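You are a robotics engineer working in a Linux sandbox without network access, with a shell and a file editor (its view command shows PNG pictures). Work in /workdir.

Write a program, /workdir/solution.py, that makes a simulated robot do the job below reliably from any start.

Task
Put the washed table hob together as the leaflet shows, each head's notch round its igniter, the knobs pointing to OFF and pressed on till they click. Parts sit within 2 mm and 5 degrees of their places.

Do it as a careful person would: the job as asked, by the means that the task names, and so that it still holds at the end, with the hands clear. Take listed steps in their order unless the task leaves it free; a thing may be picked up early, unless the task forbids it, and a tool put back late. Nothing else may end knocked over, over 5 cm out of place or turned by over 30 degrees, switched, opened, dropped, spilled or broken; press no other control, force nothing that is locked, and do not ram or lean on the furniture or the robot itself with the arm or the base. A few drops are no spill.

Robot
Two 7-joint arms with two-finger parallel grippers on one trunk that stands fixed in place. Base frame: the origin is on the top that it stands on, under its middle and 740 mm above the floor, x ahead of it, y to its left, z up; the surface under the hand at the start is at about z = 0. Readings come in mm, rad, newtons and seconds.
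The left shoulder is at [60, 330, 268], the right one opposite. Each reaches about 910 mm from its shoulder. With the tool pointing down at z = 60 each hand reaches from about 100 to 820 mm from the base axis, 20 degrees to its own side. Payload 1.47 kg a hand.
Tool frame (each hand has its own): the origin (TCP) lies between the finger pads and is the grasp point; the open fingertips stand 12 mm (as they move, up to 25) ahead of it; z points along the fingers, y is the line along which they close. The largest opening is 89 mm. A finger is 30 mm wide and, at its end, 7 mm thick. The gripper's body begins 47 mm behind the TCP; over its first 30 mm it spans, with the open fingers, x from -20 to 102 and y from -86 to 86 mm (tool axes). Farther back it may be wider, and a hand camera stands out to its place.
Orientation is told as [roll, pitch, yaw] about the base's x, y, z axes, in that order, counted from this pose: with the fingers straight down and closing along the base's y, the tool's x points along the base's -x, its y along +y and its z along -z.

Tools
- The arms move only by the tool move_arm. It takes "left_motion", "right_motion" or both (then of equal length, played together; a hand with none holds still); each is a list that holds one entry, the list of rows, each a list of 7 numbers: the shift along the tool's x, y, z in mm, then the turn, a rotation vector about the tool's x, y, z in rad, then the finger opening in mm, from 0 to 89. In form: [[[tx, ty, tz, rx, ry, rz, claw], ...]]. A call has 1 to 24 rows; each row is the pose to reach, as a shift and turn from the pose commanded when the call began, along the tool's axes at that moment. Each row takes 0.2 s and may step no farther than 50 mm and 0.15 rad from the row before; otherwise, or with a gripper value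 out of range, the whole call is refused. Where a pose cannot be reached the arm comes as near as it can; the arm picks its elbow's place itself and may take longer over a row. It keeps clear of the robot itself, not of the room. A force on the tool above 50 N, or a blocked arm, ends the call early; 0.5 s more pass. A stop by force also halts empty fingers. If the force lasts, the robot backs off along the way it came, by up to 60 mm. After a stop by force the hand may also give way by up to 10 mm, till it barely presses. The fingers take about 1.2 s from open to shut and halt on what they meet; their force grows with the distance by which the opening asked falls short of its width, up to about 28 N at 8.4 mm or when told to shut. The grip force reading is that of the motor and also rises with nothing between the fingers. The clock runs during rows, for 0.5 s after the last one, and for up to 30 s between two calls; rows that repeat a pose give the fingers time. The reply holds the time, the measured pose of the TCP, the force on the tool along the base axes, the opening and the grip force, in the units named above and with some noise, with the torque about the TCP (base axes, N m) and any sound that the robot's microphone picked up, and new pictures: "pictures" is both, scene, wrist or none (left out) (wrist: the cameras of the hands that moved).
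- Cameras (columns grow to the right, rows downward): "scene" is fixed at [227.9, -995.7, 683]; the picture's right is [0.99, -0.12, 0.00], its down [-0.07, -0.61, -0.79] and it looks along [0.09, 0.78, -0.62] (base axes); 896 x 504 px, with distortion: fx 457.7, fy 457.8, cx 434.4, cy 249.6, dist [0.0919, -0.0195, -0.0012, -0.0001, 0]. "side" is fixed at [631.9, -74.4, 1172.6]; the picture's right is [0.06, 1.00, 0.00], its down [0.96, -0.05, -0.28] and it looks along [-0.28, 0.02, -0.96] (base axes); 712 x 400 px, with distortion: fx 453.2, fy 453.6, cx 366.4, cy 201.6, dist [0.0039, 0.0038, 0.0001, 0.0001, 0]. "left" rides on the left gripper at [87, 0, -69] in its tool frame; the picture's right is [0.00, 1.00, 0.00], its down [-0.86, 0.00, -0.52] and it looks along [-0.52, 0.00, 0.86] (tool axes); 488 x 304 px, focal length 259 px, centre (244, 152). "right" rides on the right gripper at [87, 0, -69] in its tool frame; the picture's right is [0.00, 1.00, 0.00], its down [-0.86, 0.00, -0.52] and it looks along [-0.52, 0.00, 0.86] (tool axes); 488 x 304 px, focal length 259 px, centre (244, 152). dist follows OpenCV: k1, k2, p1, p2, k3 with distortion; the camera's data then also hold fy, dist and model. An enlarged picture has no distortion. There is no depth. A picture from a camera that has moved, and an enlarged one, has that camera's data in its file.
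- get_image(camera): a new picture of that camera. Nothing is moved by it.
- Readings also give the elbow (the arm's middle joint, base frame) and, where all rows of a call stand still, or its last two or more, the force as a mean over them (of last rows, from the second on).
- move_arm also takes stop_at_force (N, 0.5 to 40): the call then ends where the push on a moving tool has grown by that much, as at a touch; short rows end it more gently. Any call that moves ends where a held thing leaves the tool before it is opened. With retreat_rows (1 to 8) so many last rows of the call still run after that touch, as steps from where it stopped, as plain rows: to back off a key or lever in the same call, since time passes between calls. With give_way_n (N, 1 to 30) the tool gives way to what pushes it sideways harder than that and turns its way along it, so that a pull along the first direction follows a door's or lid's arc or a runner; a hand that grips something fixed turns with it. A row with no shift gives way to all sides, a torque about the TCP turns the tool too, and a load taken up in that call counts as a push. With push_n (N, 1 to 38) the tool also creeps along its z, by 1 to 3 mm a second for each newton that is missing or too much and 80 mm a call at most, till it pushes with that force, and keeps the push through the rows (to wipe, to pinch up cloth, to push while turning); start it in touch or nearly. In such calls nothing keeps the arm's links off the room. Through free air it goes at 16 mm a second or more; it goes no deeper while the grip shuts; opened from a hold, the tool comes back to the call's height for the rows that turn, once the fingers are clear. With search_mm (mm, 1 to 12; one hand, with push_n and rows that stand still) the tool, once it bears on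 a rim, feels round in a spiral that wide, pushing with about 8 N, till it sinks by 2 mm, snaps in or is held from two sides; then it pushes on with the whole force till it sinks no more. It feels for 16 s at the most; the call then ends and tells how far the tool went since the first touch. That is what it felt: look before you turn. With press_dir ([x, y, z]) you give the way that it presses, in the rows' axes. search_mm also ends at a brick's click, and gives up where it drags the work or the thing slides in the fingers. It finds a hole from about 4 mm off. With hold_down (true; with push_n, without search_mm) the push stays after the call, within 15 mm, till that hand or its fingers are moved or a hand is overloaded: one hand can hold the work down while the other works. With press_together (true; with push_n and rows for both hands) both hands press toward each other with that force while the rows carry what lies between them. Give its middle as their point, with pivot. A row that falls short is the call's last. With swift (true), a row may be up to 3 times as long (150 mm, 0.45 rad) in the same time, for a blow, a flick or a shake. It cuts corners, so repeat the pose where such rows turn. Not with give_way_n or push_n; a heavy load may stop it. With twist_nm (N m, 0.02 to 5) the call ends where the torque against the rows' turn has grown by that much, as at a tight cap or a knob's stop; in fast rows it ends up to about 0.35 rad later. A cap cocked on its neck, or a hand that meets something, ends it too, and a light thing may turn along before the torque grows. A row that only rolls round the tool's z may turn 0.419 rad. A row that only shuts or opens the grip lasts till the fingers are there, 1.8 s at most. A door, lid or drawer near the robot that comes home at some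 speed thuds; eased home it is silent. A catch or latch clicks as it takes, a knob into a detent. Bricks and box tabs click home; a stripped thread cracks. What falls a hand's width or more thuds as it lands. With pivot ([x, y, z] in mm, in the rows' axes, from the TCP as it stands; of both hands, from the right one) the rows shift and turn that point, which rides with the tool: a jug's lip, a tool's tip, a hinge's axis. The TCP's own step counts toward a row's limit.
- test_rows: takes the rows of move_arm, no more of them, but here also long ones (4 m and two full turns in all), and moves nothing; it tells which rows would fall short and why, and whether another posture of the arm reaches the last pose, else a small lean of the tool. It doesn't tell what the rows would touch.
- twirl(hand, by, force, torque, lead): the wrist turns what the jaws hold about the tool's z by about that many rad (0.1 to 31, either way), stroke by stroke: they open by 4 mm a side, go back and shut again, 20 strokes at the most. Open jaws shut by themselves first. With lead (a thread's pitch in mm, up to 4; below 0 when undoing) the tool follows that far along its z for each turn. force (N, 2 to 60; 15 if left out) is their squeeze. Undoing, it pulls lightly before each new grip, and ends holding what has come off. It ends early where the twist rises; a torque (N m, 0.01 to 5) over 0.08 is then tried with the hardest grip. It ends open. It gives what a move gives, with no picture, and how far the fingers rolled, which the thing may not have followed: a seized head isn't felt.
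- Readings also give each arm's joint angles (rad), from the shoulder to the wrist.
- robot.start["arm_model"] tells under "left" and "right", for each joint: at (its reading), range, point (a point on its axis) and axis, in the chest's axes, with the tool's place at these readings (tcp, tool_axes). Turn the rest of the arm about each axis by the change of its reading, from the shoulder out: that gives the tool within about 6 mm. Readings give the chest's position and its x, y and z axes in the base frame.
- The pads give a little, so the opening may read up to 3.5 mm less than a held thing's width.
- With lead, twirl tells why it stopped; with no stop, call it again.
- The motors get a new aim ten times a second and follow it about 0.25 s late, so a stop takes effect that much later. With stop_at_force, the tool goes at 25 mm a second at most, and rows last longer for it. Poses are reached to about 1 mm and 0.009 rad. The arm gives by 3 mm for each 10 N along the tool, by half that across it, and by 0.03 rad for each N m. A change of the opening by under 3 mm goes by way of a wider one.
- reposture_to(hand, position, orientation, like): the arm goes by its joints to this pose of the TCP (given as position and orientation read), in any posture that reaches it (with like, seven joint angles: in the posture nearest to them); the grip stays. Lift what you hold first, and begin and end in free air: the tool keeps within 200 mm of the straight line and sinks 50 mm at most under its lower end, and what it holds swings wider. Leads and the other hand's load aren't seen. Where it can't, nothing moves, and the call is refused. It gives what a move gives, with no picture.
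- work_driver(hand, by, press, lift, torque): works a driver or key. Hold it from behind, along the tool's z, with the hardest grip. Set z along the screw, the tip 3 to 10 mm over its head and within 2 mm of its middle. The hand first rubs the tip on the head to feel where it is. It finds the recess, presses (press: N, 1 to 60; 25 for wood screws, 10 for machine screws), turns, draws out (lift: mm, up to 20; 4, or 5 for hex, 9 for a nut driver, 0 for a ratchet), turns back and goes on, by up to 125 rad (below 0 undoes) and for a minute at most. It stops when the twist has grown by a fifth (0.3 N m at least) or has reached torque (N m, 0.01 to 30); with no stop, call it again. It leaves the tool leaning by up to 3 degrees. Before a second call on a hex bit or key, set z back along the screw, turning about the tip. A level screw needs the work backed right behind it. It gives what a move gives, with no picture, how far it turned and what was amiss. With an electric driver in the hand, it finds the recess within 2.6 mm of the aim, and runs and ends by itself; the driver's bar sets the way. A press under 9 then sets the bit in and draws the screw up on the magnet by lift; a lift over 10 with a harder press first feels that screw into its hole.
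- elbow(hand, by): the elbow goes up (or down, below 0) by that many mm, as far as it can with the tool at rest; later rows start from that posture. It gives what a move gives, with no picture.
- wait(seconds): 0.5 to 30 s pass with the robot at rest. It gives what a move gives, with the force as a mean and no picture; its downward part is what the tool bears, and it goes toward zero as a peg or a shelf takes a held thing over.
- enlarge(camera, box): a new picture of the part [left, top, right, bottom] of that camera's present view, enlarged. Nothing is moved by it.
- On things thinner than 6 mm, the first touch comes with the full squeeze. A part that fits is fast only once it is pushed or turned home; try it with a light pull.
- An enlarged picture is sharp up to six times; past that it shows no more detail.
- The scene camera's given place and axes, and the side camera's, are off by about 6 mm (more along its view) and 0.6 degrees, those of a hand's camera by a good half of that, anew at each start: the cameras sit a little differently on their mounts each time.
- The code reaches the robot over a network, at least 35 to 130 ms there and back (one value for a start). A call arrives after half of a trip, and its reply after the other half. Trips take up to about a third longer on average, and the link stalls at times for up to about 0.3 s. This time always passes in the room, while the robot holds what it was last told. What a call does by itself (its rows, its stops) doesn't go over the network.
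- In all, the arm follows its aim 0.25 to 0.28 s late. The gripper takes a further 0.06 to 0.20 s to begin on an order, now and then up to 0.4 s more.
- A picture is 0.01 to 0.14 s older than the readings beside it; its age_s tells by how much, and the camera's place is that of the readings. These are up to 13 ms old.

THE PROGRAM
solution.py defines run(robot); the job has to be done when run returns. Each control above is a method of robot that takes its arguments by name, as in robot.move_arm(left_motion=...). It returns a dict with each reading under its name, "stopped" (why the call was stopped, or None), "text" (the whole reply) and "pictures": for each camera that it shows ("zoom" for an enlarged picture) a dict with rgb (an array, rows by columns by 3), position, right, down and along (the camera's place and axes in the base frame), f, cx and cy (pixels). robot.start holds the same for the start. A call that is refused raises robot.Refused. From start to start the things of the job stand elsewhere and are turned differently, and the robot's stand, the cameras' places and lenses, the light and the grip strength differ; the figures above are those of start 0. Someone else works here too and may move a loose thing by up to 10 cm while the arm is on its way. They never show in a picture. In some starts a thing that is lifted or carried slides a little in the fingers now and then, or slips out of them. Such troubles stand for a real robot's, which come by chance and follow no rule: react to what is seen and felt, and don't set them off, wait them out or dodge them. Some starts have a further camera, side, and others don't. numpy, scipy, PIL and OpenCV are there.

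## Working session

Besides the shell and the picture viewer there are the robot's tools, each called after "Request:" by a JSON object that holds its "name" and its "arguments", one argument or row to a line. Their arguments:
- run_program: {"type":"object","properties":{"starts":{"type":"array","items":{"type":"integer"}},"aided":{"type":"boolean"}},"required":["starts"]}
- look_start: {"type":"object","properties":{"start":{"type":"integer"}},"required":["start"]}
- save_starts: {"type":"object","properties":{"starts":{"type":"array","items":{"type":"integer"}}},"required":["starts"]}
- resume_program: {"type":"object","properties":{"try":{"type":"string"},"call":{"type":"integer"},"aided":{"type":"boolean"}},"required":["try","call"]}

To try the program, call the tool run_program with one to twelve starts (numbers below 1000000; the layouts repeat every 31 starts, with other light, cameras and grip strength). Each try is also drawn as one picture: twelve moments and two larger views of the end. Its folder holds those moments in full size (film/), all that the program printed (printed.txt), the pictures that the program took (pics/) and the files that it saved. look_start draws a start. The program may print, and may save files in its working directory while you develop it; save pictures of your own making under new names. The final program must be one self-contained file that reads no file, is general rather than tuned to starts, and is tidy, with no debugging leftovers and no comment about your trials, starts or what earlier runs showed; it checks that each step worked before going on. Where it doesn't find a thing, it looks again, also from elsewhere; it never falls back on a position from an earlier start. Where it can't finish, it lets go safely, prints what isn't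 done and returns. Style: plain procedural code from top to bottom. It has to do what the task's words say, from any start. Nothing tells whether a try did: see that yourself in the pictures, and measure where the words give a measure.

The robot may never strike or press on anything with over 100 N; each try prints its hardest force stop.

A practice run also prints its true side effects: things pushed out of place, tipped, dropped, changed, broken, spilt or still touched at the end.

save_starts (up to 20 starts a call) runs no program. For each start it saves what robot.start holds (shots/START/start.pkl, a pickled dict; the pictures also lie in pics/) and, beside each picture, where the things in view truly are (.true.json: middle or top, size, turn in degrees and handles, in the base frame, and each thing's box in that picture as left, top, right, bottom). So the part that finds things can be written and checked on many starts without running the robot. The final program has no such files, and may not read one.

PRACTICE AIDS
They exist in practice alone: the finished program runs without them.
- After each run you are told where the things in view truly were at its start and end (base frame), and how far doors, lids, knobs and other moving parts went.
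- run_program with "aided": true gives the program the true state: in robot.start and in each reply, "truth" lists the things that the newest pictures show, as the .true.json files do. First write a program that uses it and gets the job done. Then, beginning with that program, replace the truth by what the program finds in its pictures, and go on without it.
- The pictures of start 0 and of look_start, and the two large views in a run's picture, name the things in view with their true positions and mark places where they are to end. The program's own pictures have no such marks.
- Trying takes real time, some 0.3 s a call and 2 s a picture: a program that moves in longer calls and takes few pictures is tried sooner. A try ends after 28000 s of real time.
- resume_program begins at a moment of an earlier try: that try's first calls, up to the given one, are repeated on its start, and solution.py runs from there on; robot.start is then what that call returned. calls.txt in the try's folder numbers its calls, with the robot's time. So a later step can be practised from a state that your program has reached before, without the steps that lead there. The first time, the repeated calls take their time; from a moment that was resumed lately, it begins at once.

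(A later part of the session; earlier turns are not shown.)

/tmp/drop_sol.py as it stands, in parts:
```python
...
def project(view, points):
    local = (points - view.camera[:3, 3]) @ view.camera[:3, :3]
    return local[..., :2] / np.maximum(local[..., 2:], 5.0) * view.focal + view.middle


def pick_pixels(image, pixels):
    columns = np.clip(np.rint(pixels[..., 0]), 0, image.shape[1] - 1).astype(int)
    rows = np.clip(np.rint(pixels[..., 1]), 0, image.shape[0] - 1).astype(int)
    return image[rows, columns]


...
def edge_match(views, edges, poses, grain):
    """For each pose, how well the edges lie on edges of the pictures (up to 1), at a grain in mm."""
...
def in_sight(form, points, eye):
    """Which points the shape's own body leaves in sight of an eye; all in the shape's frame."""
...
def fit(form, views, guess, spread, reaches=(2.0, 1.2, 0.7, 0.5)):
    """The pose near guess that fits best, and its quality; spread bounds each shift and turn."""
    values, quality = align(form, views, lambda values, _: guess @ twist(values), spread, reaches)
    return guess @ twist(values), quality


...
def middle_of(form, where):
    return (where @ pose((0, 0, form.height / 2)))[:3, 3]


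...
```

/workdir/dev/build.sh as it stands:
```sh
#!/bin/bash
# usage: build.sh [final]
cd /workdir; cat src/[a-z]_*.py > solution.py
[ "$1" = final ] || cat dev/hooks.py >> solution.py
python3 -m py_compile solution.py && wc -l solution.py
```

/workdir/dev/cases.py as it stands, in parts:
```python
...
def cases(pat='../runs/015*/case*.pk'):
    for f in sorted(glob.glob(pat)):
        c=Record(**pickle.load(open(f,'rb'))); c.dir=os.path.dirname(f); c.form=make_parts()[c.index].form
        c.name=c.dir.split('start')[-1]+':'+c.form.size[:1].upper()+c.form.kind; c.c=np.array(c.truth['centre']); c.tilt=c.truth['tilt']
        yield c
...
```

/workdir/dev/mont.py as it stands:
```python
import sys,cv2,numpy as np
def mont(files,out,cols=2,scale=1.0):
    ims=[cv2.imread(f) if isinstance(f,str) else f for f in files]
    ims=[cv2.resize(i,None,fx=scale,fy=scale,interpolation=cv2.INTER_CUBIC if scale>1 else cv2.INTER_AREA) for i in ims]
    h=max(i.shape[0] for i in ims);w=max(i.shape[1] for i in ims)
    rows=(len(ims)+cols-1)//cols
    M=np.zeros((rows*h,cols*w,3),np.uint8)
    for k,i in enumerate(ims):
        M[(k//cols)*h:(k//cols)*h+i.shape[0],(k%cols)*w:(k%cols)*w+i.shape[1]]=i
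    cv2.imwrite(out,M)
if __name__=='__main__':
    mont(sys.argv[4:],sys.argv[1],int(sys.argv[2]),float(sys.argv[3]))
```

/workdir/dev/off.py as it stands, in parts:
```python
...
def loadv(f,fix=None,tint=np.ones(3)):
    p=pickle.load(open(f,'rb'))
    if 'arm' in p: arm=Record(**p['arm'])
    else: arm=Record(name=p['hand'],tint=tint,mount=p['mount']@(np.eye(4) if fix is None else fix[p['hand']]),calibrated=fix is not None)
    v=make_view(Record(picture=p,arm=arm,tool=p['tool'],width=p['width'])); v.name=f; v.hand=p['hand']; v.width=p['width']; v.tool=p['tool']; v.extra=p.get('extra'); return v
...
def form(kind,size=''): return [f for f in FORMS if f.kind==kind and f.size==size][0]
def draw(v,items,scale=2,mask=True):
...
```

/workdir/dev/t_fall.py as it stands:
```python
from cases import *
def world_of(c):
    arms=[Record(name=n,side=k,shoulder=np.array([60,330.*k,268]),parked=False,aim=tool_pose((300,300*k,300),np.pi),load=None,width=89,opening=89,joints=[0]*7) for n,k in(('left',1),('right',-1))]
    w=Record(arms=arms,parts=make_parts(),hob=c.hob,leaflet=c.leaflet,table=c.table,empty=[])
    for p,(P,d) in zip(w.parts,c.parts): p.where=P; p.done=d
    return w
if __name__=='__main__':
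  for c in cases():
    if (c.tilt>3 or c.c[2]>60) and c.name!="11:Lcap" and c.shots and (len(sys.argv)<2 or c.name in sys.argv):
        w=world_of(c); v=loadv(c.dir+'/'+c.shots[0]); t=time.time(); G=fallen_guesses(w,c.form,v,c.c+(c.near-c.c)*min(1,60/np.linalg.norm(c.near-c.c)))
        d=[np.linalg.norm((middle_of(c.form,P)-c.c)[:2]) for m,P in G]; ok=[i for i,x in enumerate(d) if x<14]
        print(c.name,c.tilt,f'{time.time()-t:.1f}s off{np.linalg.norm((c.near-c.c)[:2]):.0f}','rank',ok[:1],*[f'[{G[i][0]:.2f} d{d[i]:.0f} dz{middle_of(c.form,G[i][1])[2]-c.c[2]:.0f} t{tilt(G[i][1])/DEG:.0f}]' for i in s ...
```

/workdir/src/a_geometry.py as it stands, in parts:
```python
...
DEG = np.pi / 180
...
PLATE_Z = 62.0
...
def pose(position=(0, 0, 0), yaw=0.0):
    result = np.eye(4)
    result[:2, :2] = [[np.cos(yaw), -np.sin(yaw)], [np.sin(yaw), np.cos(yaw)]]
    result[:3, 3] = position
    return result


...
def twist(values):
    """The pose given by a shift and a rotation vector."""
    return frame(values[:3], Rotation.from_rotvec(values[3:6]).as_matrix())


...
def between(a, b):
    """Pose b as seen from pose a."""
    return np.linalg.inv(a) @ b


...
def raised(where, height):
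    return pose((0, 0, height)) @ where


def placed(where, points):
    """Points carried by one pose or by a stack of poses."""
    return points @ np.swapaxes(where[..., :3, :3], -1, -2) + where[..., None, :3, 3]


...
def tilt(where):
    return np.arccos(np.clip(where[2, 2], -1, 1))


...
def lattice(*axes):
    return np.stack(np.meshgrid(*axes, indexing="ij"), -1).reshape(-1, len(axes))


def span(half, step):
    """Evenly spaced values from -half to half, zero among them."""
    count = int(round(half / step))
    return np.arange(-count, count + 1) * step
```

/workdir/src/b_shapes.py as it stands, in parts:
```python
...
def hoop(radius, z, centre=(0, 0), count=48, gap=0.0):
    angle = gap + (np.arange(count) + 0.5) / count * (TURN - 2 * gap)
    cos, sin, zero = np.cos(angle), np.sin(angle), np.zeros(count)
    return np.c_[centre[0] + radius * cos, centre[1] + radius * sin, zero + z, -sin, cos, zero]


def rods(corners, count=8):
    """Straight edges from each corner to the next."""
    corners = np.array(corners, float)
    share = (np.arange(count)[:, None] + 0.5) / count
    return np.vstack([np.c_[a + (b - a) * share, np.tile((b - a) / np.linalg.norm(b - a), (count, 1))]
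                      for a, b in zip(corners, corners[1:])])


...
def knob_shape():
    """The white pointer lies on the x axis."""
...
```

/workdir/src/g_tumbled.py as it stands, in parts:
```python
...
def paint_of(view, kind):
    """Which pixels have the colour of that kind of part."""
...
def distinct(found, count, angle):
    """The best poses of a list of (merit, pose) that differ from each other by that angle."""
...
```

```bash
cd /workdir; cat src/i_steps.py; cat dev/hooks.py
```

```text
# ------------------------------------------------------------------- steps

FLAT = (3, 3, 0.01, 1e-4, 1e-4, 0.1)
LOOSE = (2.5, 2.5, 2.5, 0.06, 0.06, 0.1)


def middle_of(form, where):
    return (where @ pose((0, 0, form.height / 2)))[:3, 3]


def close_view(arm, form, where, extra):
    return make_view(shoot_close(arm, middle_of(form, where), form.radius + extra))


def best_fit(form, view, guesses, spread, turn):
    """Fits the shape from the first guess and from the most promising others; gives pose and quality."""
    merit = edge_match([view], rims_in_sight(form, guesses[0], view), guesses, 2.5)
    starts = [guesses[0]]
    for index in np.argsort(-merit)[:80]:
        if len(starts) < 6 and all(abs(untwist(between(start, guesses[index])) * (1, 1, 1, 30, 30, 0)).max() > 3
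                                   for start in starts):
            starts.append(guesses[index])
    fits = [fit(form, [view], turned_to_fit(form, [view], start, 2.0, turn), spread, (2.5, 1.5)) for start in starts]
    where = max(fits, key=lambda result: result[1])[0]
    where = turned_to_fit(form, [view], where @ pose(yaw=heading(between(where, guesses[0]))), 1.0, turn)
    return fit(form, [view], where, spread, (1.5, 1.0, 0.7, 0.5))


def levelled(view, form, where, guess, doubt):
    """The pose slid along the line of sight to the height of guess, if a picture cannot tell the two apart."""
    middle = middle_of(form, where)
    ray, rise = middle - view.camera[:3, 3], middle_of(form, guess)[2] - middle[2]
    return pose(ray * rise / ray[2]) @ where if abs(rise) < doubt else where


def convincing(view, form, where, quality):
    return quality > 0.7 or (quality > 0.52 and looks_right(view, form, where))


def measure_standing(arm, form, guess):
    """The pose of a part that stands near guess, by a close picture; None if it isn't there."""
    view = close_view(arm, form, guess, 20)
    guesses = np.array([guess] + [pose((x, y, 0)) @ guess for x, y in lattice(span(18, 2), span(18, 2))])
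    where, quality = best_fit(form, view, guesses, FLAT, np.pi)
    return where if convincing(view, form, where, quality) else None


def measure_held(arm, part):
    """The part's pose in the tool frame, by a close picture; None if it cannot be made out."""
    guess = arm.tool @ part.held
    view = close_view(arm, part.form, guess, 10)
    pads = arm.tool @ pose((0, 0, tip_reach(arm.width) - 5))
    slides = lattice(span(10, 2.5), [0], np.arange(-2.5, 11, 2.5), [0], span(24, 8) * DEG, [0])
    guesses = np.array([guess] + [pads @ twist(slide) @ between(pads, guess) for slide in slides])
    where, quality = best_fit(part.form, view, guesses, LOOSE, 12 * DEG)
    where = levelled(view, part.form, where @ pose(yaw=like(part.form, guess, where)), guess, 1.8)
    return between(arm.tool, where) if quality > 0.45 else None


def like(form, guess, where):
    """The turn about its axis, of those that leave a shape the same, which brings where nearest to guess."""
    angle = heading(between(where, guess))
    return form.period * round(angle / form.period) if form.period else angle


def measure_seated(arm, form, goal):
    """The pose of a part that was set down at goal, by a close picture; None if it isn't there."""
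    view = close_view(arm, form, goal, 14)
    shifts = lattice(span(6, 2), span(6, 2), [0, 3, 6, 9], span(8, 8) * DEG, span(8, 8) * DEG, [0])
    where, quality = best_fit(form, view, np.array([goal] + [goal @ twist(shift) for shift in shifts]), LOOSE, np.pi)
    where = where @ pose(yaw=like(form, goal, where))
    if tilt(goal) < 1 * DEG and tilt(where) < 3.5 * DEG and abs(where[2, 3] - goal[2, 3]) < 4.5:
        x, y, _ = middle_of(form, levelled(view, form, where, goal, 5))
        where = fit(form, [view], pose((x, y, goal[2, 3]), heading(where)), FLAT, (1.0, 0.7, 0.5))[0]
    return where if convincing(view, form, where, quality) else None


def measure(arm, form, guess):
    if guess[2, 3] > 8:
        return measure_seated(arm, form, guess)
    return measure_standing(arm, form, pose(guess[:3, 3] * (1, 1, 0), heading(guess)))


def sits_right(where, goal, play):
    error = between(goal, where)
    return (np.hypot(*error[:2, 3]) < play and -3.0 < error[2, 3] < 1.8 and tilt(error) < 3.5 * DEG
            and abs(heading(error)) < 3.8 * DEG)


def lose(part, arm):
    """Notes that the part is not where it was thought to be, and where to look for it first."""
    part.last_seen = part.where[:3, 3] if part.where is not None else (arm.tool @ part.held)[:3, 3]
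    part.where = part.held = arm.load = None


def is_home(world, part):
    """Whether the part, as last measured, sits in a place of its own on the hob."""
    goals = [goal @ pose(yaw=like(part.form, part.where, goal)) for goal in open_goals(world, part)]
    play = 1.6 if part.lifts < 3 else 2.0
    return any(sits_right(part.where, goal, play) for goal in goals) and (part.form.kind != "knob" or part.clicked)


def approach(world, part):
    """Brings a hand over the part and measures it there; gives the plan to go on with, or None."""
    for _ in range(4):
        plan = choose_plan(world, part)
        if plan is None:
            return None
        arm, hold, expected = plan.arm, plan.grip, part.where
        if not travel(world, arm, raised(expected @ hold.tool, HOVER), hold.opening):
            part.failures.append((arm, expected @ hold.tool))
            continue
        where = measure(arm, part.form, expected)
        if where is None:
            world.empty.append((part.form, expected))
            part.failures.append((arm, expected @ hold.tool))
            lose(part, arm)
            return None
        part.where = where @ pose(yaw=like(part.form, expected, where))
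        part.done = is_home(world, part)
        if part.done:
            return None
        if apart(where, expected) < 6 and abs(heading(between(expected, part.where))) < 5 * DEG:
            return plan
    return None


def pick_up(part, plan):
    """Goes down, grips the part and lifts it; True if the fingers hold it."""
    arm, hold = plan.arm, plan.grip
    grasp = part.where @ hold.tool
    clear = max(part.form.height + 6 - (grasp[2, 3] - part.where[2, 3] - tip_reach(hold.opening)), 12)
    if descend(arm, grasp, ((clear, 20), (4, 5), (0, 4))) or np.linalg.norm((arm.tool - grasp)[:3, 3]) < 2.5:
        held = between(arm.tool, part.where)
        set_fingers(arm, 0)
        if -4 < arm.width - hold.width < 3:
            part.origin, part.held, part.where, arm.load = part.where, held, None, part
            part.lifts, part.clicked = part.lifts + 1, False
            go(arm, raised(grasp, LIFT if part.origin[2, 3] < 8 else ABOVE_SEAT), step=7)
            if still_held(arm, hold):
                return True
            lose(part, arm)
        set_fingers(arm, hold.opening)
    part.failures.append((arm, grasp))
    go(arm, raised(arm.aim, max(0, grasp[2, 3] + HOVER - arm.aim[2, 3])))
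    return False


def still_held(arm, hold):
    return abs(arm.width - hold.width) < min(5, hold.width - 1.5)


def lower_onto(arm, part, goal):
    """Lowers the held part till it touches; gives the height that it then lacks to goal."""
    tool = goal @ np.linalg.inv(part.held)
    descend(arm, tool, ((20, 10), (11, 4), (3.5, 2.5), (-4, 2.5)), part.held)
    if not arm.stopped:
        go(arm, raised(arm.aim, min(0, 3 - (arm.tool @ part.held)[2, 3])), step=4, stop_at_force=6)
    return arm.tool[2, 3] - tool[2, 3]


def press(arm, force, **options):
    """Pushes straight down with that force."""
    down = [float(value) for value in -arm.aim[2, :3]]
    move(arm, [arm.aim] * 8, push_n=force, press_dir=down, **options)
    arm.aim = frame(arm.tool[:3, 3], arm.aim[:3, :3])


def seat(arm, part, goal):
    """Sets the held part on its place on the hob; a knob is pressed on till it clicks."""
    arm.clicks = 0
    short = lower_onto(arm, part, goal)
    if short > 3.0 and not arm.clicks and arm.width > 1.5:
        press(arm, 9, search_mm=3)
    if part.form.kind == "knob" and not arm.clicks and arm.width > 1.5:
        press(arm, 22)
    part.clicked = arm.clicks > 0


def let_go(arm, part, hold):
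    """Opens the fingers and draws the hand back to where its camera sees the part."""
    part.where, part.held, arm.load = arm.tool @ part.held, None, None
    set_fingers(arm, arm.width + 13)
    go(arm, raised(arm.aim, 20), step=10)
    go(arm, raised(arm.aim, HOVER - 20), hold.opening)


def carry(world, part, plan, goal):
    """Takes the held part over goal and measures it in the fingers; True if it can be set down there."""
    arm = plan.arm
    if not travel(world, arm, raised(goal @ plan.grip.tool, ABOVE_SEAT)):
        return False
    for rise in (0, 25):
        if rise:
            go(arm, raised(arm.aim, rise))
        held = measure_held(arm, part) if still_held(arm, plan.grip) else None
        if held is not None:
            part.held, tool = held, goal @ np.linalg.inv(held)
            return tilt(between(tool, arm.aim)) < 4 * DEG or in_reach(arm, [raised(tool, 20), tool])
    return False


def put_down(world, part, plan):
    """Sets the held part down at the plan's goal, or else where it came from, and checks how it stands."""
    arm, hold, goal = plan.arm, plan.grip, plan.goal
    arrived = carry(world, part, plan, goal)
    if not arrived and still_held(arm, hold):
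        part.failures.append((arm, part.origin @ hold.tool))
        goal = part.origin
        if not travel(world, arm, raised(goal @ hold.tool, ABOVE_SEAT)):
            goal = raised(arm.aim @ part.held, -30)
    if not still_held(arm, hold):
        return lose(part, arm)
    if arrived and plan.final:
        seat(arm, part, goal)
    else:
        lower_onto(arm, part, goal)
    let_go(arm, part, hold)
    where = measure(arm, part.form, goal if arrived else part.where)
    if where is None:
        part.failures.append((arm, goal @ hold.tool))
    else:
        part.where = where
        part.done = is_home(world, part)


def put_on_hob(world, part):
    """Works on one part until it sits in its place; True if it does."""
    for _ in range(8):
        if part.where is None and not look_for(world, part, part.last_seen):
            return False
        plan = approach(world, part)
        if plan is not None and pick_up(part, plan):
            put_down(world, part, plan)
        if part.done:
            return True
    return False


def make_parts():
    """The parts in the order of the leaflet's steps."""
    forms = [make(size) for make in (dish_shape, head_shape, ring_shape, cap_shape, support_shape) for size in SEATS]
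    return [Record(form=form, where=None, held=None, done=False, lifts=0, clicked=False, failures=[],
                   last_seen=np.array([300.0, 0.0, 0.0])) for form in forms + [knob_shape()] * 2]


def run(robot):
    world = Record(arms=[make_arm(robot, "left"), make_arm(robot, "right")], parts=make_parts(),
                   hob=None, leaflet=None, empty=[])
    if survey(world):
        across = [world.hob[1, 3]] + [part.where[1, 3] for part in world.parts if part.where is not None]
        world.table = (min(across), max(across))
        for part in world.parts:
            if not put_on_hob(world, part):
                break
    else:
        print("The hob was not found.")
    for arm in world.arms:
        park(world, arm)
    missing = [f"{part.form.size} {part.form.kind}".strip() for part in world.parts if not part.done]
    print("Not done: " + ", ".join(missing) + "." if missing else "The hob is put together.")


# ===================== development hooks (not part of the final program) =====================
import pickle as _pk, time as _time, traceback as _tb
_D=Record(n=0,t=0.0,log=open('log.txt','w'),ctx='',world=None,last=None,tr='',bad=0,short=[],slips=0)
def _log(*a):
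    _D.log.write(f'{_D.t:6.1f} '+' '.join(str(x) for x in a)+'\n'); _D.log.flush()
def _fmt(T):
    if T is None: return 'None'
    return f'({T[0,3]:.1f},{T[1,3]:.1f},{T[2,3]:.1f} y{heading(T)/DEG:.1f} t{min(tilt(T),np.pi-tilt(T))/DEG:.1f})'
def _err(A,B):
    if A is None or B is None: return 'None'
    e=untwist(between(A,B)); return '['+' '.join(f'{x:.1f}' for x in e[:3])+' |'+' '.join(f'{x/DEG:.1f}' for x in e[3:])+']'
def _wrap(name,after=None,before=None):
    f=globals()[name]
    def g(*a,**k):
        s=before(*a,**k) if before else None
        r=f(*a,**k)
        if after: after(r,s,*a,**k)
        return r
    globals()[name]=g
def _nm(f): return (f.size[:1].upper()+f.kind)
def _readings(r,s,arm,reply):
    _D.t=reply['time_s']
    ex={k:v for k,v in reply.items() if any(w in k for w in('reach','heard','short','felt','search','block','clear'))}
    st=reply.get('stopped')
    if st and 'as much as was asked' in st: st=None
    if st or ex: _log('   !',arm.name,_fmt(arm.tool),'w',arm.width,'F',arm.force,str(st)[:110],str(ex)[:260])
    if st and 'left the tool' in st: _D.short.append('SLIP:'+_D.ctx)
_wrap('take_readings',_readings)
def _shot(r,s,arm,*a):
    _D.n+=1; p={k:r.picture[k] for k in('rgb','f','cx','cy')}
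    p.update(hand=arm.name,tool=r.tool,width=r.width,mount=arm.mount,arm=dict(name=arm.name,mount=arm.mount,tint=arm.tint,calibrated=arm.calibrated),extra=None)
    _D.last=(f's{_D.n:03d}.pkl',p); _pk.dump(p,open(_D.last[0],'wb'))
_wrap('shoot',_shot); _wrap('shoot_close',_shot)
def _tag(**k):
    _D.last[1]['extra']=k; _pk.dump(_D.last[1],open(_D.last[0],'wb'))
def _bf(r,s,*a,**k): _D.fit=r
_wrap('best_fit',_bf)
def _meas(tag):
    def h(r,s,arm,form,guess):
        _tag(tag=tag,kind=form.kind,size=form.size,guess=guess,fit=_D.fit[0],q=_D.fit[1],ok=r is not None)
        _log(' ',tag,_D.last[0],f'q{_D.fit[1]:.2f}',_fmt(r),'vs guess',_err(guess,r if r is not None else _D.fit[0]))
    return h
_wrap('measure_standing',_meas('standing')); _wrap('measure_seated',_meas('seated'))
def _held(r,s,arm,part):
    _tag(tag='held',kind=part.form.kind,size=part.form.size,guess=arm.tool@part.held,fit=_D.fit[0],q=_D.fit[1],ok=r is not None)
    d='None' if r is None else _err(np.eye(4),pose(-part.held[:3,3])@r@np.linalg.inv(part.held)@pose(part.held[:3,3]))
    _log('  held',_D.last[0],f'q{_D.fit[1]:.2f}','w',arm.width,'slide(tool)',d)
_wrap('measure_held',_held)
_wrap('adjust',lambda r,s,world,form,arms,shots,reaches:_log('adjust',[a.name for a in arms],len(shots),f'q{r:.2f}',_fmt(world.hob),*[_err(a.mount0,a.mount) for a in arms]))
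def _ma(r,s,*a): r.mount0=r.mount
_wrap('make_arm',_ma)
def _sv(r,s,world):
    _D.world=world; _log('survey',r,'hob',_fmt(world.hob),'leaflet',_fmt(world.leaflet),*[_nm(p.form)+('?' if p.where is None else f'({p.where[0,3]:.0f},{p.where[1,3]:.0f})') for p in world.parts])
_wrap('survey',_sv)
def _plan(r,s,world,part):
    if r is None: return _log(' plan None')
    T=part.where@r.grip.tool; _log(' plan',r.arm.name,'j',np.round(r.arm.joints,1).tolist(),'final' if r.final else 'RELAY',f'cost{r.cost:.1f} w{r.grip.width:.0f}',_fmt(T),f'roll{roll_of(r.arm,T)/DEG:.0f}->',_fmt(r.goal@r.grip.tool),f'roll{roll_of(r.arm,r.goal@r.grip.tool)/DEG:.0f}')
    if not r.final: _D.short.append('relay:'+_D.ctx)
_wrap('choose_plan',_plan)
def _reach(r,s,world,part,plan):
    if not r: _log('   unreachable',plan.arm.name,_fmt(part.where@plan.grip.tool),_D.tr[:200])
_wrap('reachable',_reach)
def _b(world,part): _D.ctx=_nm(part.form); _log('==',_D.ctx,_fmt(part.where)); _D.picks=0
def _a(r,s,world,part):
    if not r or _D.picks>1: _D.short.append(f'{_D.ctx}:{_D.picks}picks'+('' if r else ':FAILED'))
_wrap('put_on_hob',_a,_b)
def _pu(r,s,part,plan): _D.picks+=1; _log('  pick',r,'w',plan.arm.width,'j',np.round(plan.arm.joints,1).tolist())
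_wrap('pick_up',_pu)
_wrap('lower_onto',lambda r,s,arm,part,goal:_log(f'  lowered short {r:.1f}','xy err',(arm.tool@part.held-goal)[:2,3].round(1),'F',arm.force,'w',arm.width,'j',np.round(arm.joints,1).tolist()))
def _pr(r,s,arm,force,**k): _log('  press',force,k,'moved',(arm.tool-s)[:3,3].round(1),'F',arm.force); _D.short.append('press:'+_D.ctx)
_wrap('press',_pr,lambda arm,*a,**k:arm.tool)
def _lf(r,s,world,part,near): _log('  look_for',r,'near',near.round(),_fmt(part.where)); _D.short.append('search:'+_D.ctx)
_wrap('look_for',_lf)
def _rt(r,s,world,arm,goal):
    if not r and not arm.stopped: _log('   no route',arm.name,_fmt(arm.aim),_fmt(goal),_D.tr[:160]); _D.short.append('noroute:'+_D.ctx)
_wrap('follow_route',_rt)
def _wide(arm,part):
    shoot(arm); _tag(tag='wide',kind=part.form.kind,size=part.form.size,guess=arm.tool@part.held,fit=arm.tool@part.held,q=0,ok=True,hob=_D.world.hob)
def _rp(r,s,arm,goal): _log('  reposture',arm.name,r,s,np.round(arm.joints,1).tolist()); _D.short.append('repost')
_wrap('reposture',_rp,lambda arm,goal:np.round(arm.joints,1).tolist())
_run=run
def run(robot):
    tr=robot.test_rows
    class R:
        def __getattr__(s,k): return getattr(robot,k)
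        def test_rows(s,**k):
            r=tr(**k); _D.tr=r['text']; _D.bad+='every row is in' not in _D.tr
            if _D.bad>120: raise RuntimeError('too many refusals')
            return r
    try: _run(R())
    except Exception: _log(_tb.format_exc()); print(_tb.format_exc()[-700:])
    print(*_D.short[:40],'refusals',_D.bad); _log('END',*_D.short)
```

```bash
cd /workdir; cat dev/cases.py dev/t_lie.py dev/drop.py; ls runs | tail -20; ls runs/015_*/case* | wc -l
```

```text
from off import *
import os
def cases(pat='../runs/015*/case*.pk'):
    for f in sorted(glob.glob(pat)):
        c=Record(**pickle.load(open(f,'rb'))); c.dir=os.path.dirname(f); c.form=make_parts()[c.index].form
        c.name=c.dir.split('start')[-1]+':'+c.form.size[:1].upper()+c.form.kind; c.c=np.array(c.truth['centre']); c.tilt=c.truth['tilt']
        yield c
if __name__=='__main__':
    ims=[]
    for c in cases():
        if c.tilt>3 and c.close:
            v=loadv(c.dir+'/'+c.close[0]); im=np.clip(v.colour*1.2,0,255).astype('u1')[:,92:396,::-1].copy(); cv2.putText(im,f'{c.name} t{c.tilt} z{c.c[2]:.0f}',(2,14),0,.5,(0,255,255)); ims.append(im)
    mont(ims,'../view/a.png',6,0.8)
from t_fall import *
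ims=[]; rng=np.random.default_rng(0)
for c in cases():
    if (c.tilt>3 or c.c[2]>60) and len(c.close)==2 and (len(sys.argv)<2 or any(a in c.name for a in sys.argv[1:])):
        V=[loadv(c.dir+'/'+f) for f in c.close]; t=time.time(); F=c.form
        g=pose(c.c+rng.uniform(-6,6,3))@pose((0,0,-F.core[1]))
        if F.radius>40:
            w=world_of(c); G=fallen_guesses(w,F,loadv(c.dir+'/'+c.shots[0]),c.c); g=[P for m,P in G if np.linalg.norm((middle_of(F,P)-c.c)[:2])<14][0]; t=time.time()
        R=lying_pose(F,V,g)
        print(c.name,c.tilt,f'{time.time()-t:.1f}s',*[f'[q{q:.2f} d{np.linalg.norm((middle_of(F,P)-c.c)[:2]):.0f} dz{middle_of(F,P)[2]-c.c[2]:.0f} t{tilt(P)/DEG:.0f}]' for P,q in R[:1]+[r for r in R if tilt(between(r[0],R[0][0]))>.3][:2]],flush=True)
        if len(sys.argv)>1: ims+=[draw(v,[(F,R[0][0])],1,False)[:,92:396] for v in V]
if ims: mont(ims,'../view/a.png',6,.8)

# ---- experiment: let parts go on the way, record how they land
import copy as _copy
def _truth(rep,part):
    nm={'dish':'spill dish','head':'burner head','ring':'flame ring','cap':'burner cap','support':'pan support','knob':'hob knob'}[part.form.kind]
    return [t for t in rep.get('truth',[]) if t['name']==(part.form.size+' '+nm).strip()]
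def _dump(world,part,name,**k):
    W=dict(hob=world.hob,leaflet=world.leaflet,table=world.table,index=[p is part for p in world.parts].index(True),parts=[(p.where,p.done) for p in world.parts],**k)
    _pk.dump(W,open(name,'wb'))
def _exp(robot):
    world = Record(arms=[make_arm(robot, "left"), make_arm(robot, "right")], parts=make_parts(), hob=None, leaflet=None, empty=[])
    if not survey(world): return
    across = [world.hob[1, 3]] + [part.where[1, 3] for part in world.parts if part.where is not None]
    world.table = (min(across), max(across))
    rng=np.random.default_rng(int(abs(robot.start['left_position'][0]*1000+robot.start['right_position'][1]*77)))
    seat_upto={s:rng.integers(0,5) for s in SEATS}; seat_upto['']=0
    for i,part in enumerate(world.parts):
        if part.where is None: continue
        if i//2<seat_upto[part.form.size]:
            put_on_hob(world,part); continue
        _D.ctx=_nm(part.form); _D.picks=0; _log('== drop',_D.ctx)
        plan=approach(world,part)
        if plan is None or not pick_up(part,plan): continue
        arm=plan.arm; make_room(world,arm)
        way=next((w for w in routes(world,arm,arm.aim,raised(plan.goal@plan.grip.tool,ABOVE_SEAT),arm.width,wrist_roll(arm),part,part.held) if in_reach(arm,w)),None)
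        if way is None: put_down(world,part,plan); continue
        hi=[k for k,T in enumerate(way) if (T@part.held)[2,3]>45]; k=int(rng.integers(max(hi[0]-3,0),max(len(way)-4,hi[0])))
        if k>18: move(arm,way[:k-10]); way=way[k-10:]; k=10
        way=way[:22]; rows=rows_to(arm,way)
        for r in rows[k:]: r[6]=89.0
        take_readings(arm,robot.move_arm(**{arm.name+'_motion':[rows]})); arm.aim=arm.tool; arm.opening=89.0
        lose(part,arm); near=part.last_seen; shots=[]; tr=[]
        arms = sorted(world.arms, key=lambda a: np.linalg.norm(near[:2] - a.shoulder[:2]))
        for roll in (180,90,270):
            if look_at(world,arms[0],near*(1,1,0),360,(31,15,0),roll*DEG):
                shoot(arms[0]); shots.append(_D.last[0]); tr=tr or _truth(robot.get_image(camera=arms[0].name),part)
        others=[p.where[:2,3] for p in world.parts if p.where is not None and p.form is part.form]
        tr=[t for t in tr if all(np.linalg.norm(np.array(t['centre'][:2])-o)>12 for o in others)]
        if not tr: _log('no truth'); print(_D.ctx,'unseen',end='; '); continue
        c=np.array(tr[0]['centre'],float); close=[]
        for roll in (130,230):
            if look_at(world,arms[0],c,190,(15,0,31),roll*DEG): shoot_close(arms[0],c,part.form.radius+25); close.append(_D.last[0])
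        _dump(world,part,f'case{i:02d}.pk',near=near,shots=shots,close=close,truth=tr[0])
        _log('landed',tr[0],'near',near.round()); print(_D.ctx,f"z{c[2]:.0f}t{tr[0]['tilt']:.0f}",end='; ')
        part.where=pose(c-(0,0,part.form.height/2))@twist([0,0,0,.15,0,0])
    for arm in world.arms: park(world,arm)
_run=_exp
014_start14
014_start16
014_start17
014_start18
014_start19
014_start22
014_start23
014_start24
014_start25
014_start26
014_start27
015_start0
015_start11
015_start14
015_start19
015_start2
015_start24
015_start4
015_start9
016_start14
52
```

```bash
cd /workdir; dev/build.sh; cd dev; python3 t_lie.py knob; cat off.py | head -50
```

```text
1671 solution.py
0:knob 125 2.2s [q0.89 d7 dz-4 t124] [q0.89 d7 dz-3 t122] [q0.88 d4 dz3 t113]
14:knob 92 6.4s [q0.99 d1 dz-1 t103]
14:knob 0 8.5s [q0.90 d6 dz-21 t146] [q0.89 d3 dz-24 t162] [q0.89 d3 dz-24 t162]
19:knob 0 8.9s [q0.98 d1 dz-5 t7]
19:knob 125 4.9s [q0.93 d1 dz-6 t93] [q0.87 d3 dz-1 t81] [q0.87 d3 dz-0 t81]
2:knob 125 4.4s [q0.98 d7 dz5 t13]
9:knob 125 2.5s [q0.93 d4 dz-5 t69] [q0.93 d3 dz-6 t90] [q0.91 d4 dz-8 t95]
import sys,glob,pickle,json,time
sys.path.insert(0,'/workdir/dev')
from mont import mont
src=''.join(open(f).read() for f in sorted(glob.glob('/workdir/src/[a-z]_*.py')))
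exec(compile(src,'core','exec'))
def loadv(f,fix=None,tint=np.ones(3)):
    p=pickle.load(open(f,'rb'))
    if 'arm' in p: arm=Record(**p['arm'])
    else: arm=Record(name=p['hand'],tint=tint,mount=p['mount']@(np.eye(4) if fix is None else fix[p['hand']]),calibrated=fix is not None)
    v=make_view(Record(picture=p,arm=arm,tool=p['tool'],width=p['width'])); v.name=f; v.hand=p['hand']; v.width=p['width']; v.tool=p['tool']; v.extra=p.get('extra'); return v
def truth(s):
    T={}
    for f in glob.glob(f'/workdir/shots/{s}/pics/000_*.true.json'):
        for t in json.load(open(f))['things']:
            n=t['name'].split(); kind=n[-1]; size=n[0] if n[0] in('large','small') else ''
            y=t['yaw']*DEG+{'head':-90*DEG,'knob':90*DEG}.get(kind,0); P=pose((*t['centre'][:2],0),y)
            if kind=='body': P=P@pose((0,-11,0)); kind='hob'
            T[(kind,size,tuple(t['centre']))]=P
    return [(k[0],k[1],P) for k,P in T.items()]
FORMS=[f(s) for f in(dish_shape,head_shape,ring_shape,cap_shape,support_shape) for s in('large','small')]+[knob_shape()]
def form(kind,size=''): return [f for f in FORMS if f.kind==kind and f.size==size][0]
def draw(v,items,scale=2,mask=True):
    im=cv2.resize(np.clip(v.colour,0,255).astype('u1')[:,:,::-1],None,fx=scale,fy=scale,interpolation=cv2.INTER_CUBIC)
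    if mask:
        cs,_=cv2.findContours(cv2.resize(v.free,None,fx=scale,fy=scale,interpolation=cv2.INTER_NEAREST),cv2.RETR_LIST,cv2.CHAIN_APPROX_NONE); cv2.drawContours(im,cs,-1,(255,0,255),1)
    for f,P in items:
        E=f.edges[in_sight(f,f.edges[:,:3],between(P,v.camera)[:3,3])]
        for q in project(v,placed(P,E[:,:3])):
            if abs(q).max()<3000: cv2.circle(im,tuple(np.round(((q+.5)*scale-.5)*4).astype(int)),4,(0,255,0),-1,cv2.LINE_AA,2)
    return im
FIX0={h:twist(np.r_[c[:3],np.array(c[3:])/200]) for h,c in dict(left=(-1.03,2.25,-5.22,-0.5,0.96,0.66),right=(-1.55,-2.51,-0.43,0.93,-0.45,-1.51)).items()}
```

View /workdir/view/a.png

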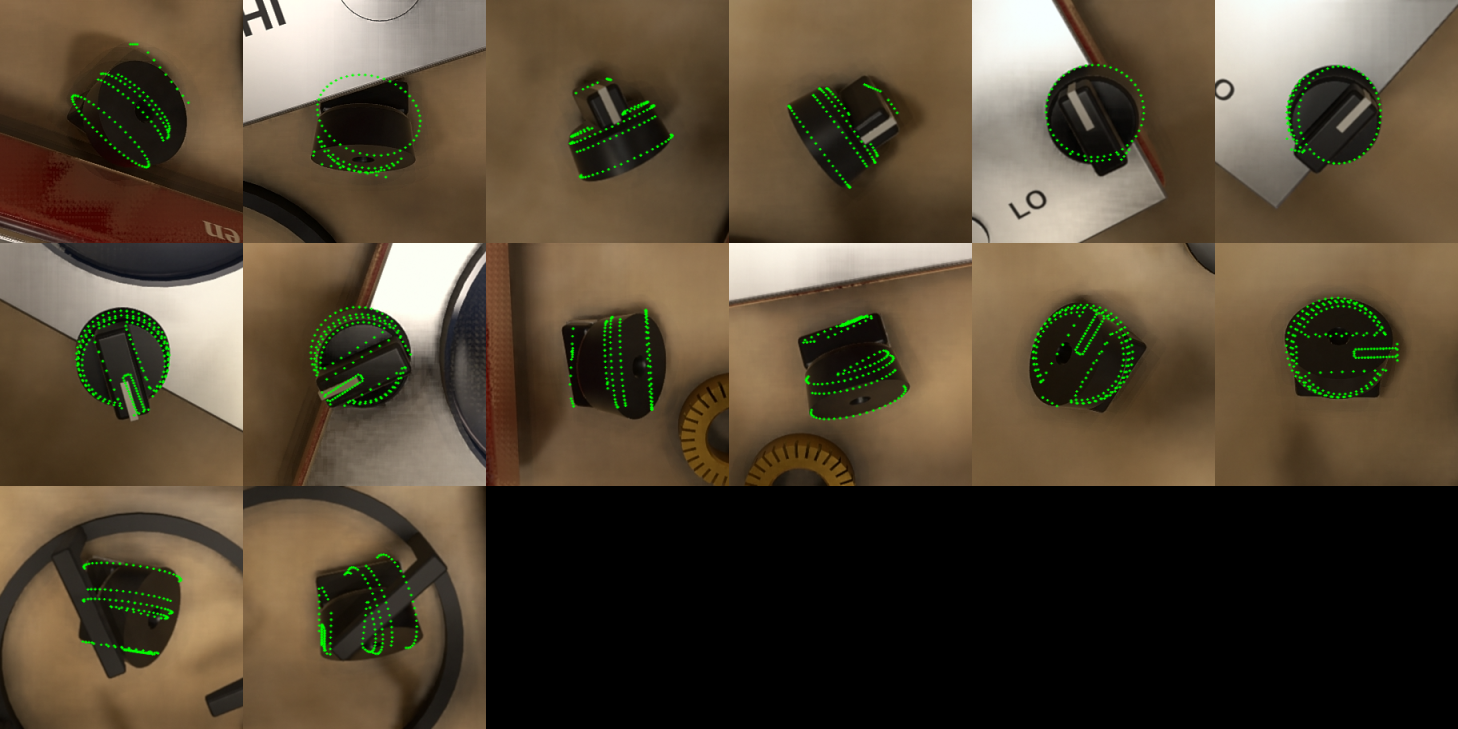

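```bash
cd /workdir/dev; cat > t_knob.py <<'EOF'
from t_fall import *
F=knob_shape()
fin=[rods([(e,s,14.4),(e,s,27.4)],6) for e in(-16.1,16.1) for s in(-5.2,5.2)]
import os
if os.environ.get('MORE','1')=='1': F.edges=np.vstack([F.edges,*fin,hoop(3.2,0,count=10)])
def fit_knob(form,views,guess):
    middle=middle_of(form,guess); floor=PLATE_Z*(middle[2]>45); found=[]
    for rest in ((0,0),(125,0),(0,92),(180,0)):
        turn=twist([0,0,0,rest[0]*DEG,rest[1]*DEG,0])@pose((0,0,-form.height/2))
        turn=raised(turn,floor-placed(turn,form.edges[:,:3])[:,2].min())
        for az in np.arange(0,360,10)*DEG:
            poses=np.array([pose((middle[0]+x,middle[1]+y,0),az)@turn for x,y in lattice(span(14,2),span(14,2))])
            m=0
            for v in views:
                E=form.edges[in_sight(form,form.edges[:,:3],between(poses[len(poses)//2],v.camera)[:3,3])][::3]
                m=m+edge_match([v],E,poses,2.5)+0.5*pick_pixels(v.paint,project(v,placed(poses,E[:,:3]))).mean(1)
            found.append((m.max(),poses[m.argmax()]))
    out=[]
    for st in distinct(found,8,15*DEG):
        P,q=fit(form,views,st,(2,2,2,.05,.05,.05),(2,1.5,1,.7))
        out.append((P,q,[m for m,p in found if p is st][0]))
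    return out
ims=[]; rng=np.random.default_rng(0)
for c in cases():
    if 'knob' in c.name and len(c.close)==2:
        V=[loadv(c.dir+'/'+f) for f in c.close]; t=time.time()
        for v in V: v.paint=cv2.dilate(paint_of(v,'knob'),np.ones((7,7),'u1'))
        g=pose(c.c+rng.uniform(-6,6,3))@pose((0,0,-14))
        R=fit_knob(F,V,g)
        print(c.name,c.tilt,f'{time.time()-t:.1f}s',*[f'[m{m:.2f} q{q:.2f} d{np.linalg.norm((middle_of(F,P)-c.c)[:2]):.0f} t{tilt(P)/DEG:.0f} a{np.arctan2(P[1,2],P[0,2])/DEG:.0f}]' for P,q,m in R[:5]],flush=True)
        ims+=[draw(v,[(F,R[0][0])],1,False)[:,92:396] for v in V]
mont(ims,'../view/a.png',6,.8)
EOF
python3 t_knob.py
```

```text
0:knob 125 3.3s [m1.85 q0.55 d1 t126 a71] [m1.73 q0.23 d7 t2 a47] [m1.73 q0.25 d5 t1 a17] [m1.71 q0.26 d7 t177 a8] [m1.67 q0.22 d8 t3 a-175]
14:knob 92 3.0s [m1.75 q0.29 d8 t126 a-82] [m1.69 q0.24 d7 t125 a-59] [m1.66 q0.36 d1 t177 a-87] [m1.59 q0.28 d1 t178 a-12] [m1.58 q0.23 d0 t3 a-132]
14:knob 0 2.8s [m2.43 q0.71 d1 t0 a-144] [m2.27 q0.41 d1 t3 a22] [m2.20 q0.48 d0 t1 a18] [m2.15 q0.55 d1 t1 a89] [m2.13 q0.44 d1 t5 a42]
19:knob 0 3.3s [m2.47 q0.73 d1 t0 a-155] [m2.27 q0.57 d1 t1 a-115] [m2.24 q0.60 d1 t1 a-149] [m2.07 q0.55 d1 t1 a-150] [m2.05 q0.53 d1 t1 a-123]
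19:knob 125 3.2s [m1.75 q0.24 d4 t4 a5] [m1.74 q0.54 d1 t125 a99] [m1.71 q0.22 d4 t0 a65] [m1.71 q0.20 d7 t127 a171] [m1.68 q0.25 d4 t4 a31]
2:knob 0 2.9s [m2.33 q0.67 d0 t0 a58] [m2.19 q0.55 d1 t1 a-166] [m2.08 q0.42 d1 t3 a-82] [m2.06 q0.54 d1 t1 a163] [m2.00 q0.52 d1 t1 a-136]
2:knob 125 2.7s [m2.27 q0.53 d1 t125 a-61] [m2.04 q0.24 d7 t177 a-123] [m2.01 q0.24 d7 t177 a-123] [m2.01 q0.28 d8 t179 a-119] [m1.97 q0.31 d9 t175 a90]
24:knob 0 3.0s [m2.54 q0.70 d0 t0 a-179] [m2.38 q0.60 d0 t1 a-147] [m2.26 q0.53 d1 t1 a117] [m2.23 q0.53 d1 t1 a172] [m2.18 q0.54 d0 t0 a134]
24:knob 0 2.9s [m2.39 q0.67 d0 t0 a54] [m2.20 q0.60 d0 t1 a-175] [m2.15 q0.55 d0 t1 a124] [m2.11 q0.45 d1 t6 a-38] [m2.02 q0.53 d0 t1 a-180]
9:knob 125 3.0s [m1.87 q0.51 d0 t125 a2] [m1.79 q0.20 d6 t127 a-174] [m1.75 q0.21 d5 t1 a-138] [m1.71 q0.28 d6 t3 a155] [m1.71 q0.19 d9 t128 a174]
9:knob 0 3.2s [m2.36 q0.68 d1 t0 a119] [m2.33 q0.50 d1 t2 a-161] [m2.24 q0.48 d1 t2 a-155] [m2.23 q0.46 d1 t3 a-39] [m2.19 q0.54 d1 t1 a-162]
```

View /workdir/view/a.png

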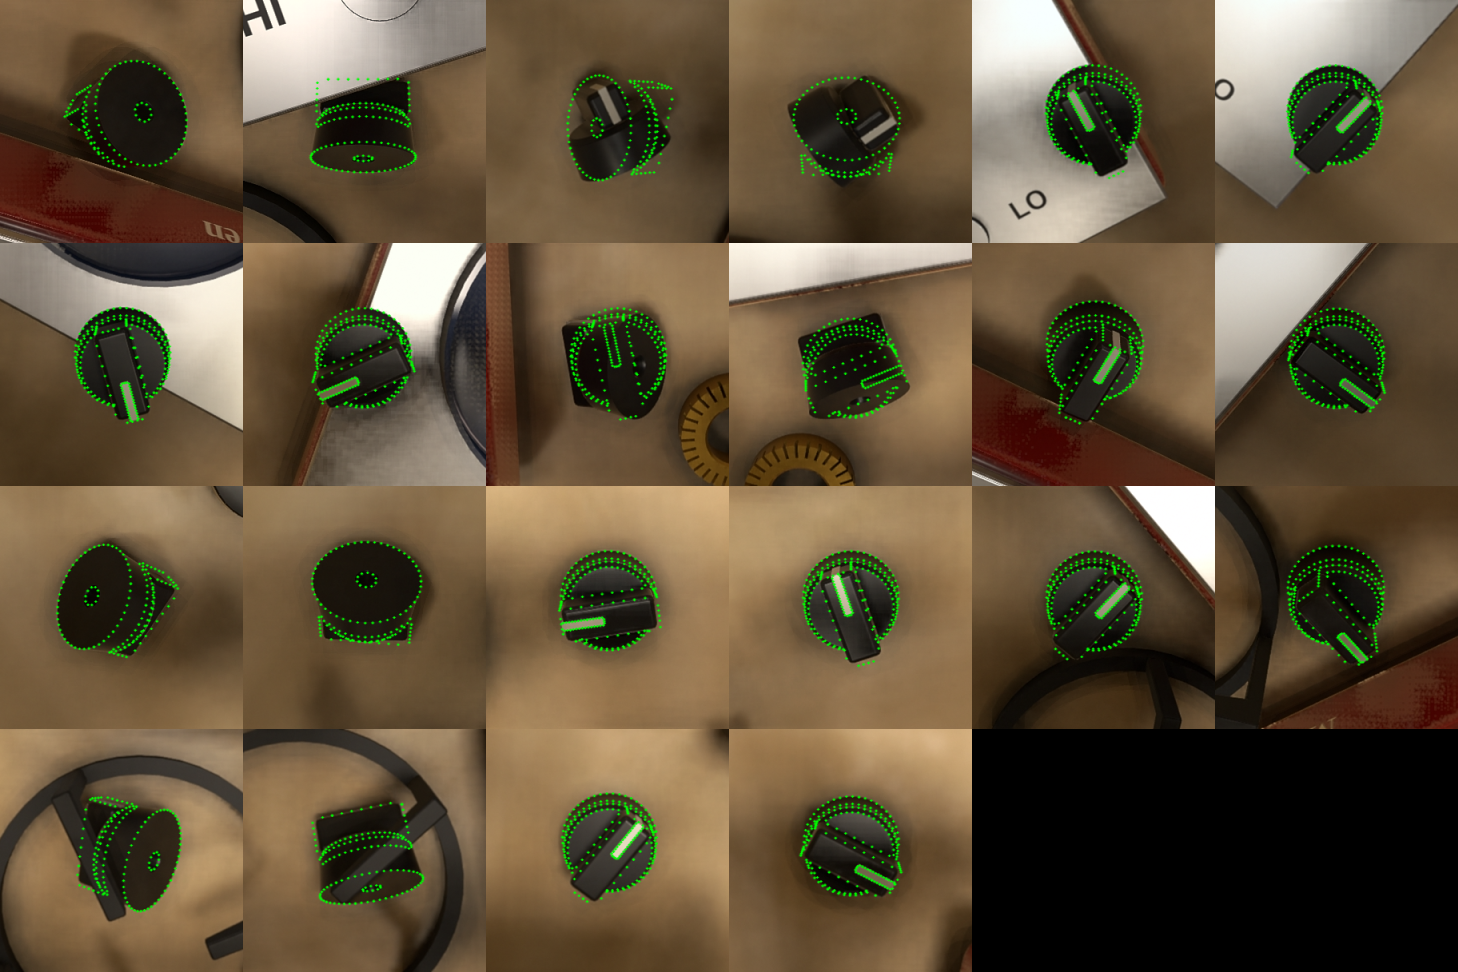

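```bash
cd /workdir/dev; sed -i 's/((0,0),(125,0),(0,92),(180,0))/((0,0),(125,0),(0,92),(0,-92),(180,0))/; s/R=fit_knob(F,V,g)/R=sorted(fit_knob(F,V,g),key=lambda r:-r[1])/; s/distinct(found,8,/distinct(found,12,/; s/R\[:5\]/R[:3]/' t_knob.py; MORE=0 python3 t_knob.py; echo; sed -i 's/+0.5\*pick_pixels(v.paint/+float(os.environ.get("PW",.5))*pick_pixels(v.paint/' t_knob.py;  PW=0 MORE=0 python3 t_knob.py; echo; PW=0 python3 t_knob.py
```

```text
0:knob 125 3.1s [m1.85 q0.58 d0 t127 a69] [m1.79 q0.29 d8 t179 a74] [m1.79 q0.29 d8 t179 a74]
14:knob 92 3.3s [m1.80 q0.30 d2 t179 a-178] [m1.79 q0.30 d2 t177 a39] [m1.87 q0.30 d1 t177 a-4]
14:knob 0 3.2s [m2.51 q0.72 d1 t0 a-143] [m2.24 q0.58 d1 t0 a98] [m2.22 q0.56 d1 t0 a109]
19:knob 0 3.4s [m2.54 q0.77 d1 t0 a-137] [m2.30 q0.60 d1 t1 a-154] [m2.30 q0.58 d1 t1 a-116]
19:knob 125 3.1s [m1.69 q0.62 d1 t125 a98] [m1.69 q0.25 d10 t130 a-49] [m1.68 q0.25 d4 t2 a32]
2:knob 0 3.6s [m2.38 q0.68 d0 t0 a57] [m2.26 q0.55 d1 t1 a-166] [m2.08 q0.55 d1 t1 a169]
2:knob 125 3.3s [m2.29 q0.40 d9 t175 a73] [m2.29 q0.40 d9 t175 a73] [m2.30 q0.37 d9 t176 a90]
24:knob 0 3.4s [m2.61 q0.73 d0 t0 a-166] [m2.43 q0.60 d0 t1 a-177] [m2.33 q0.58 d0 t1 a98]
24:knob 0 3.5s [m2.45 q0.70 d0 t0 a65] [m2.27 q0.62 d0 t1 a-175] [m2.19 q0.56 d0 t1 a176]
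9:knob 125 3.2s [m1.91 q0.53 d0 t125 a2] [m1.82 q0.26 d6 t125 a41] [m1.76 q0.24 d7 t128 a68]
9:knob 0 3.4s [m2.40 q0.70 d1 t0 a126] [m2.36 q0.57 d1 t1 a160] [m2.21 q0.55 d1 t1 a-167]

0:knob 125 3.2s [m1.03 q0.58 d0 t127 a69] [m1.13 q0.29 d8 t179 a74] [m1.12 q0.29 d8 t179 a74]
14:knob 92 3.2s [m1.26 q0.31 d1 t178 a2] [m1.26 q0.30 d1 t177 a-4] [m1.26 q0.30 d1 t177 a-4]
14:knob 0 3.4s [m1.59 q0.72 d1 t0 a-143] [m1.33 q0.58 d1 t0 a98] [m1.36 q0.56 d1 t0 a109]
19:knob 0 3.4s [m1.56 q0.77 d1 t0 a-137] [m1.36 q0.60 d1 t1 a-154] [m1.33 q0.58 d1 t1 a-116]
19:knob 125 3.3s [m1.09 q0.27 d5 t178 a173] [m1.09 q0.27 d5 t178 a173] [m0.99 q0.25 d4 t178 a-178]
2:knob 0 3.5s [m1.14 q0.57 d1 t1 a-121] [m1.30 q0.55 d1 t1 a-166] [m1.42 q0.53 d1 t4 a-82]
2:knob 125 3.3s [m1.59 q0.40 d9 t175 a73] [m1.59 q0.40 d9 t175 a73] [m1.56 q0.37 d9 t176 a90]
24:knob 0 3.3s [m1.65 q0.73 d0 t0 a-166] [m1.50 q0.31 d4 t178 a119] [m1.54 q0.28 d4 t176 a-152]
24:knob 0 2.7s [m1.49 q0.70 d0 t0 a65] [m1.30 q0.62 d0 t1 a-175] [m1.24 q0.56 d0 t1 a176]
9:knob 125 2.3s [m1.03 q0.51 d0 t127 a3] [m1.01 q0.29 d6 t178 a51] [m1.10 q0.27 d6 t179 a-38]
9:knob 0 2.5s [m1.55 q0.35 d3 t178 a136] [m1.54 q0.35 d3 t178 a136] [m1.53 q0.32 d3 t175 a126]

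0:knob 125 3.5s [m1.02 q0.55 d1 t126 a71] [m0.89 q0.34 d8 t177 a40] [m0.87 q0.34 d8 t177 a38]
14:knob 92 3.3s [m0.97 q0.36 d1 t177 a-87] [m0.89 q0.33 d1 t178 a17] [m0.85 q0.33 d1 t178 a17]
14:knob 0 3.4s [m1.52 q0.72 d1 t0 a-130] [m1.33 q0.48 d0 t1 a18] [m1.15 q0.46 d0 t1 a9]
19:knob 0 3.3s [m1.48 q0.73 d1 t0 a-155] [m1.29 q0.60 d1 t1 a-149] [m1.30 q0.57 d1 t1 a-115]
19:knob 125 3.3s [m0.86 q0.54 d1 t125 a99] [m0.87 q0.26 d4 t178 a-98] [m0.83 q0.24 d4 t4 a5]
2:knob 0 3.5s [m1.24 q0.55 d1 t1 a-166] [m1.09 q0.54 d1 t1 a163] [m1.07 q0.52 d1 t1 a-136]
2:knob 125 3.4s [m1.29 q0.53 d1 t125 a-61] [m1.19 q0.45 d9 t178 a124] [m1.14 q0.34 d9 t174 a76]
24:knob 0 3.8s [m1.58 q0.70 d0 t0 a-179] [m1.42 q0.60 d0 t1 a-147] [m1.29 q0.54 d0 t1 a79]
24:knob 0 3.8s [m1.43 q0.67 d0 t0 a54] [m1.25 q0.58 d0 t1 a-173] [m1.15 q0.55 d0 t1 a124]
9:knob 125 3.6s [m0.96 q0.47 d0 t125 a2] [m0.88 q0.30 d5 t178 a-145] [m0.86 q0.27 d7 t3 a-167]
9:knob 0 3.6s [m1.47 q0.68 d1 t0 a119] [m1.26 q0.54 d1 t1 a-162] [m1.38 q0.50 d1 t2 a-161]
```

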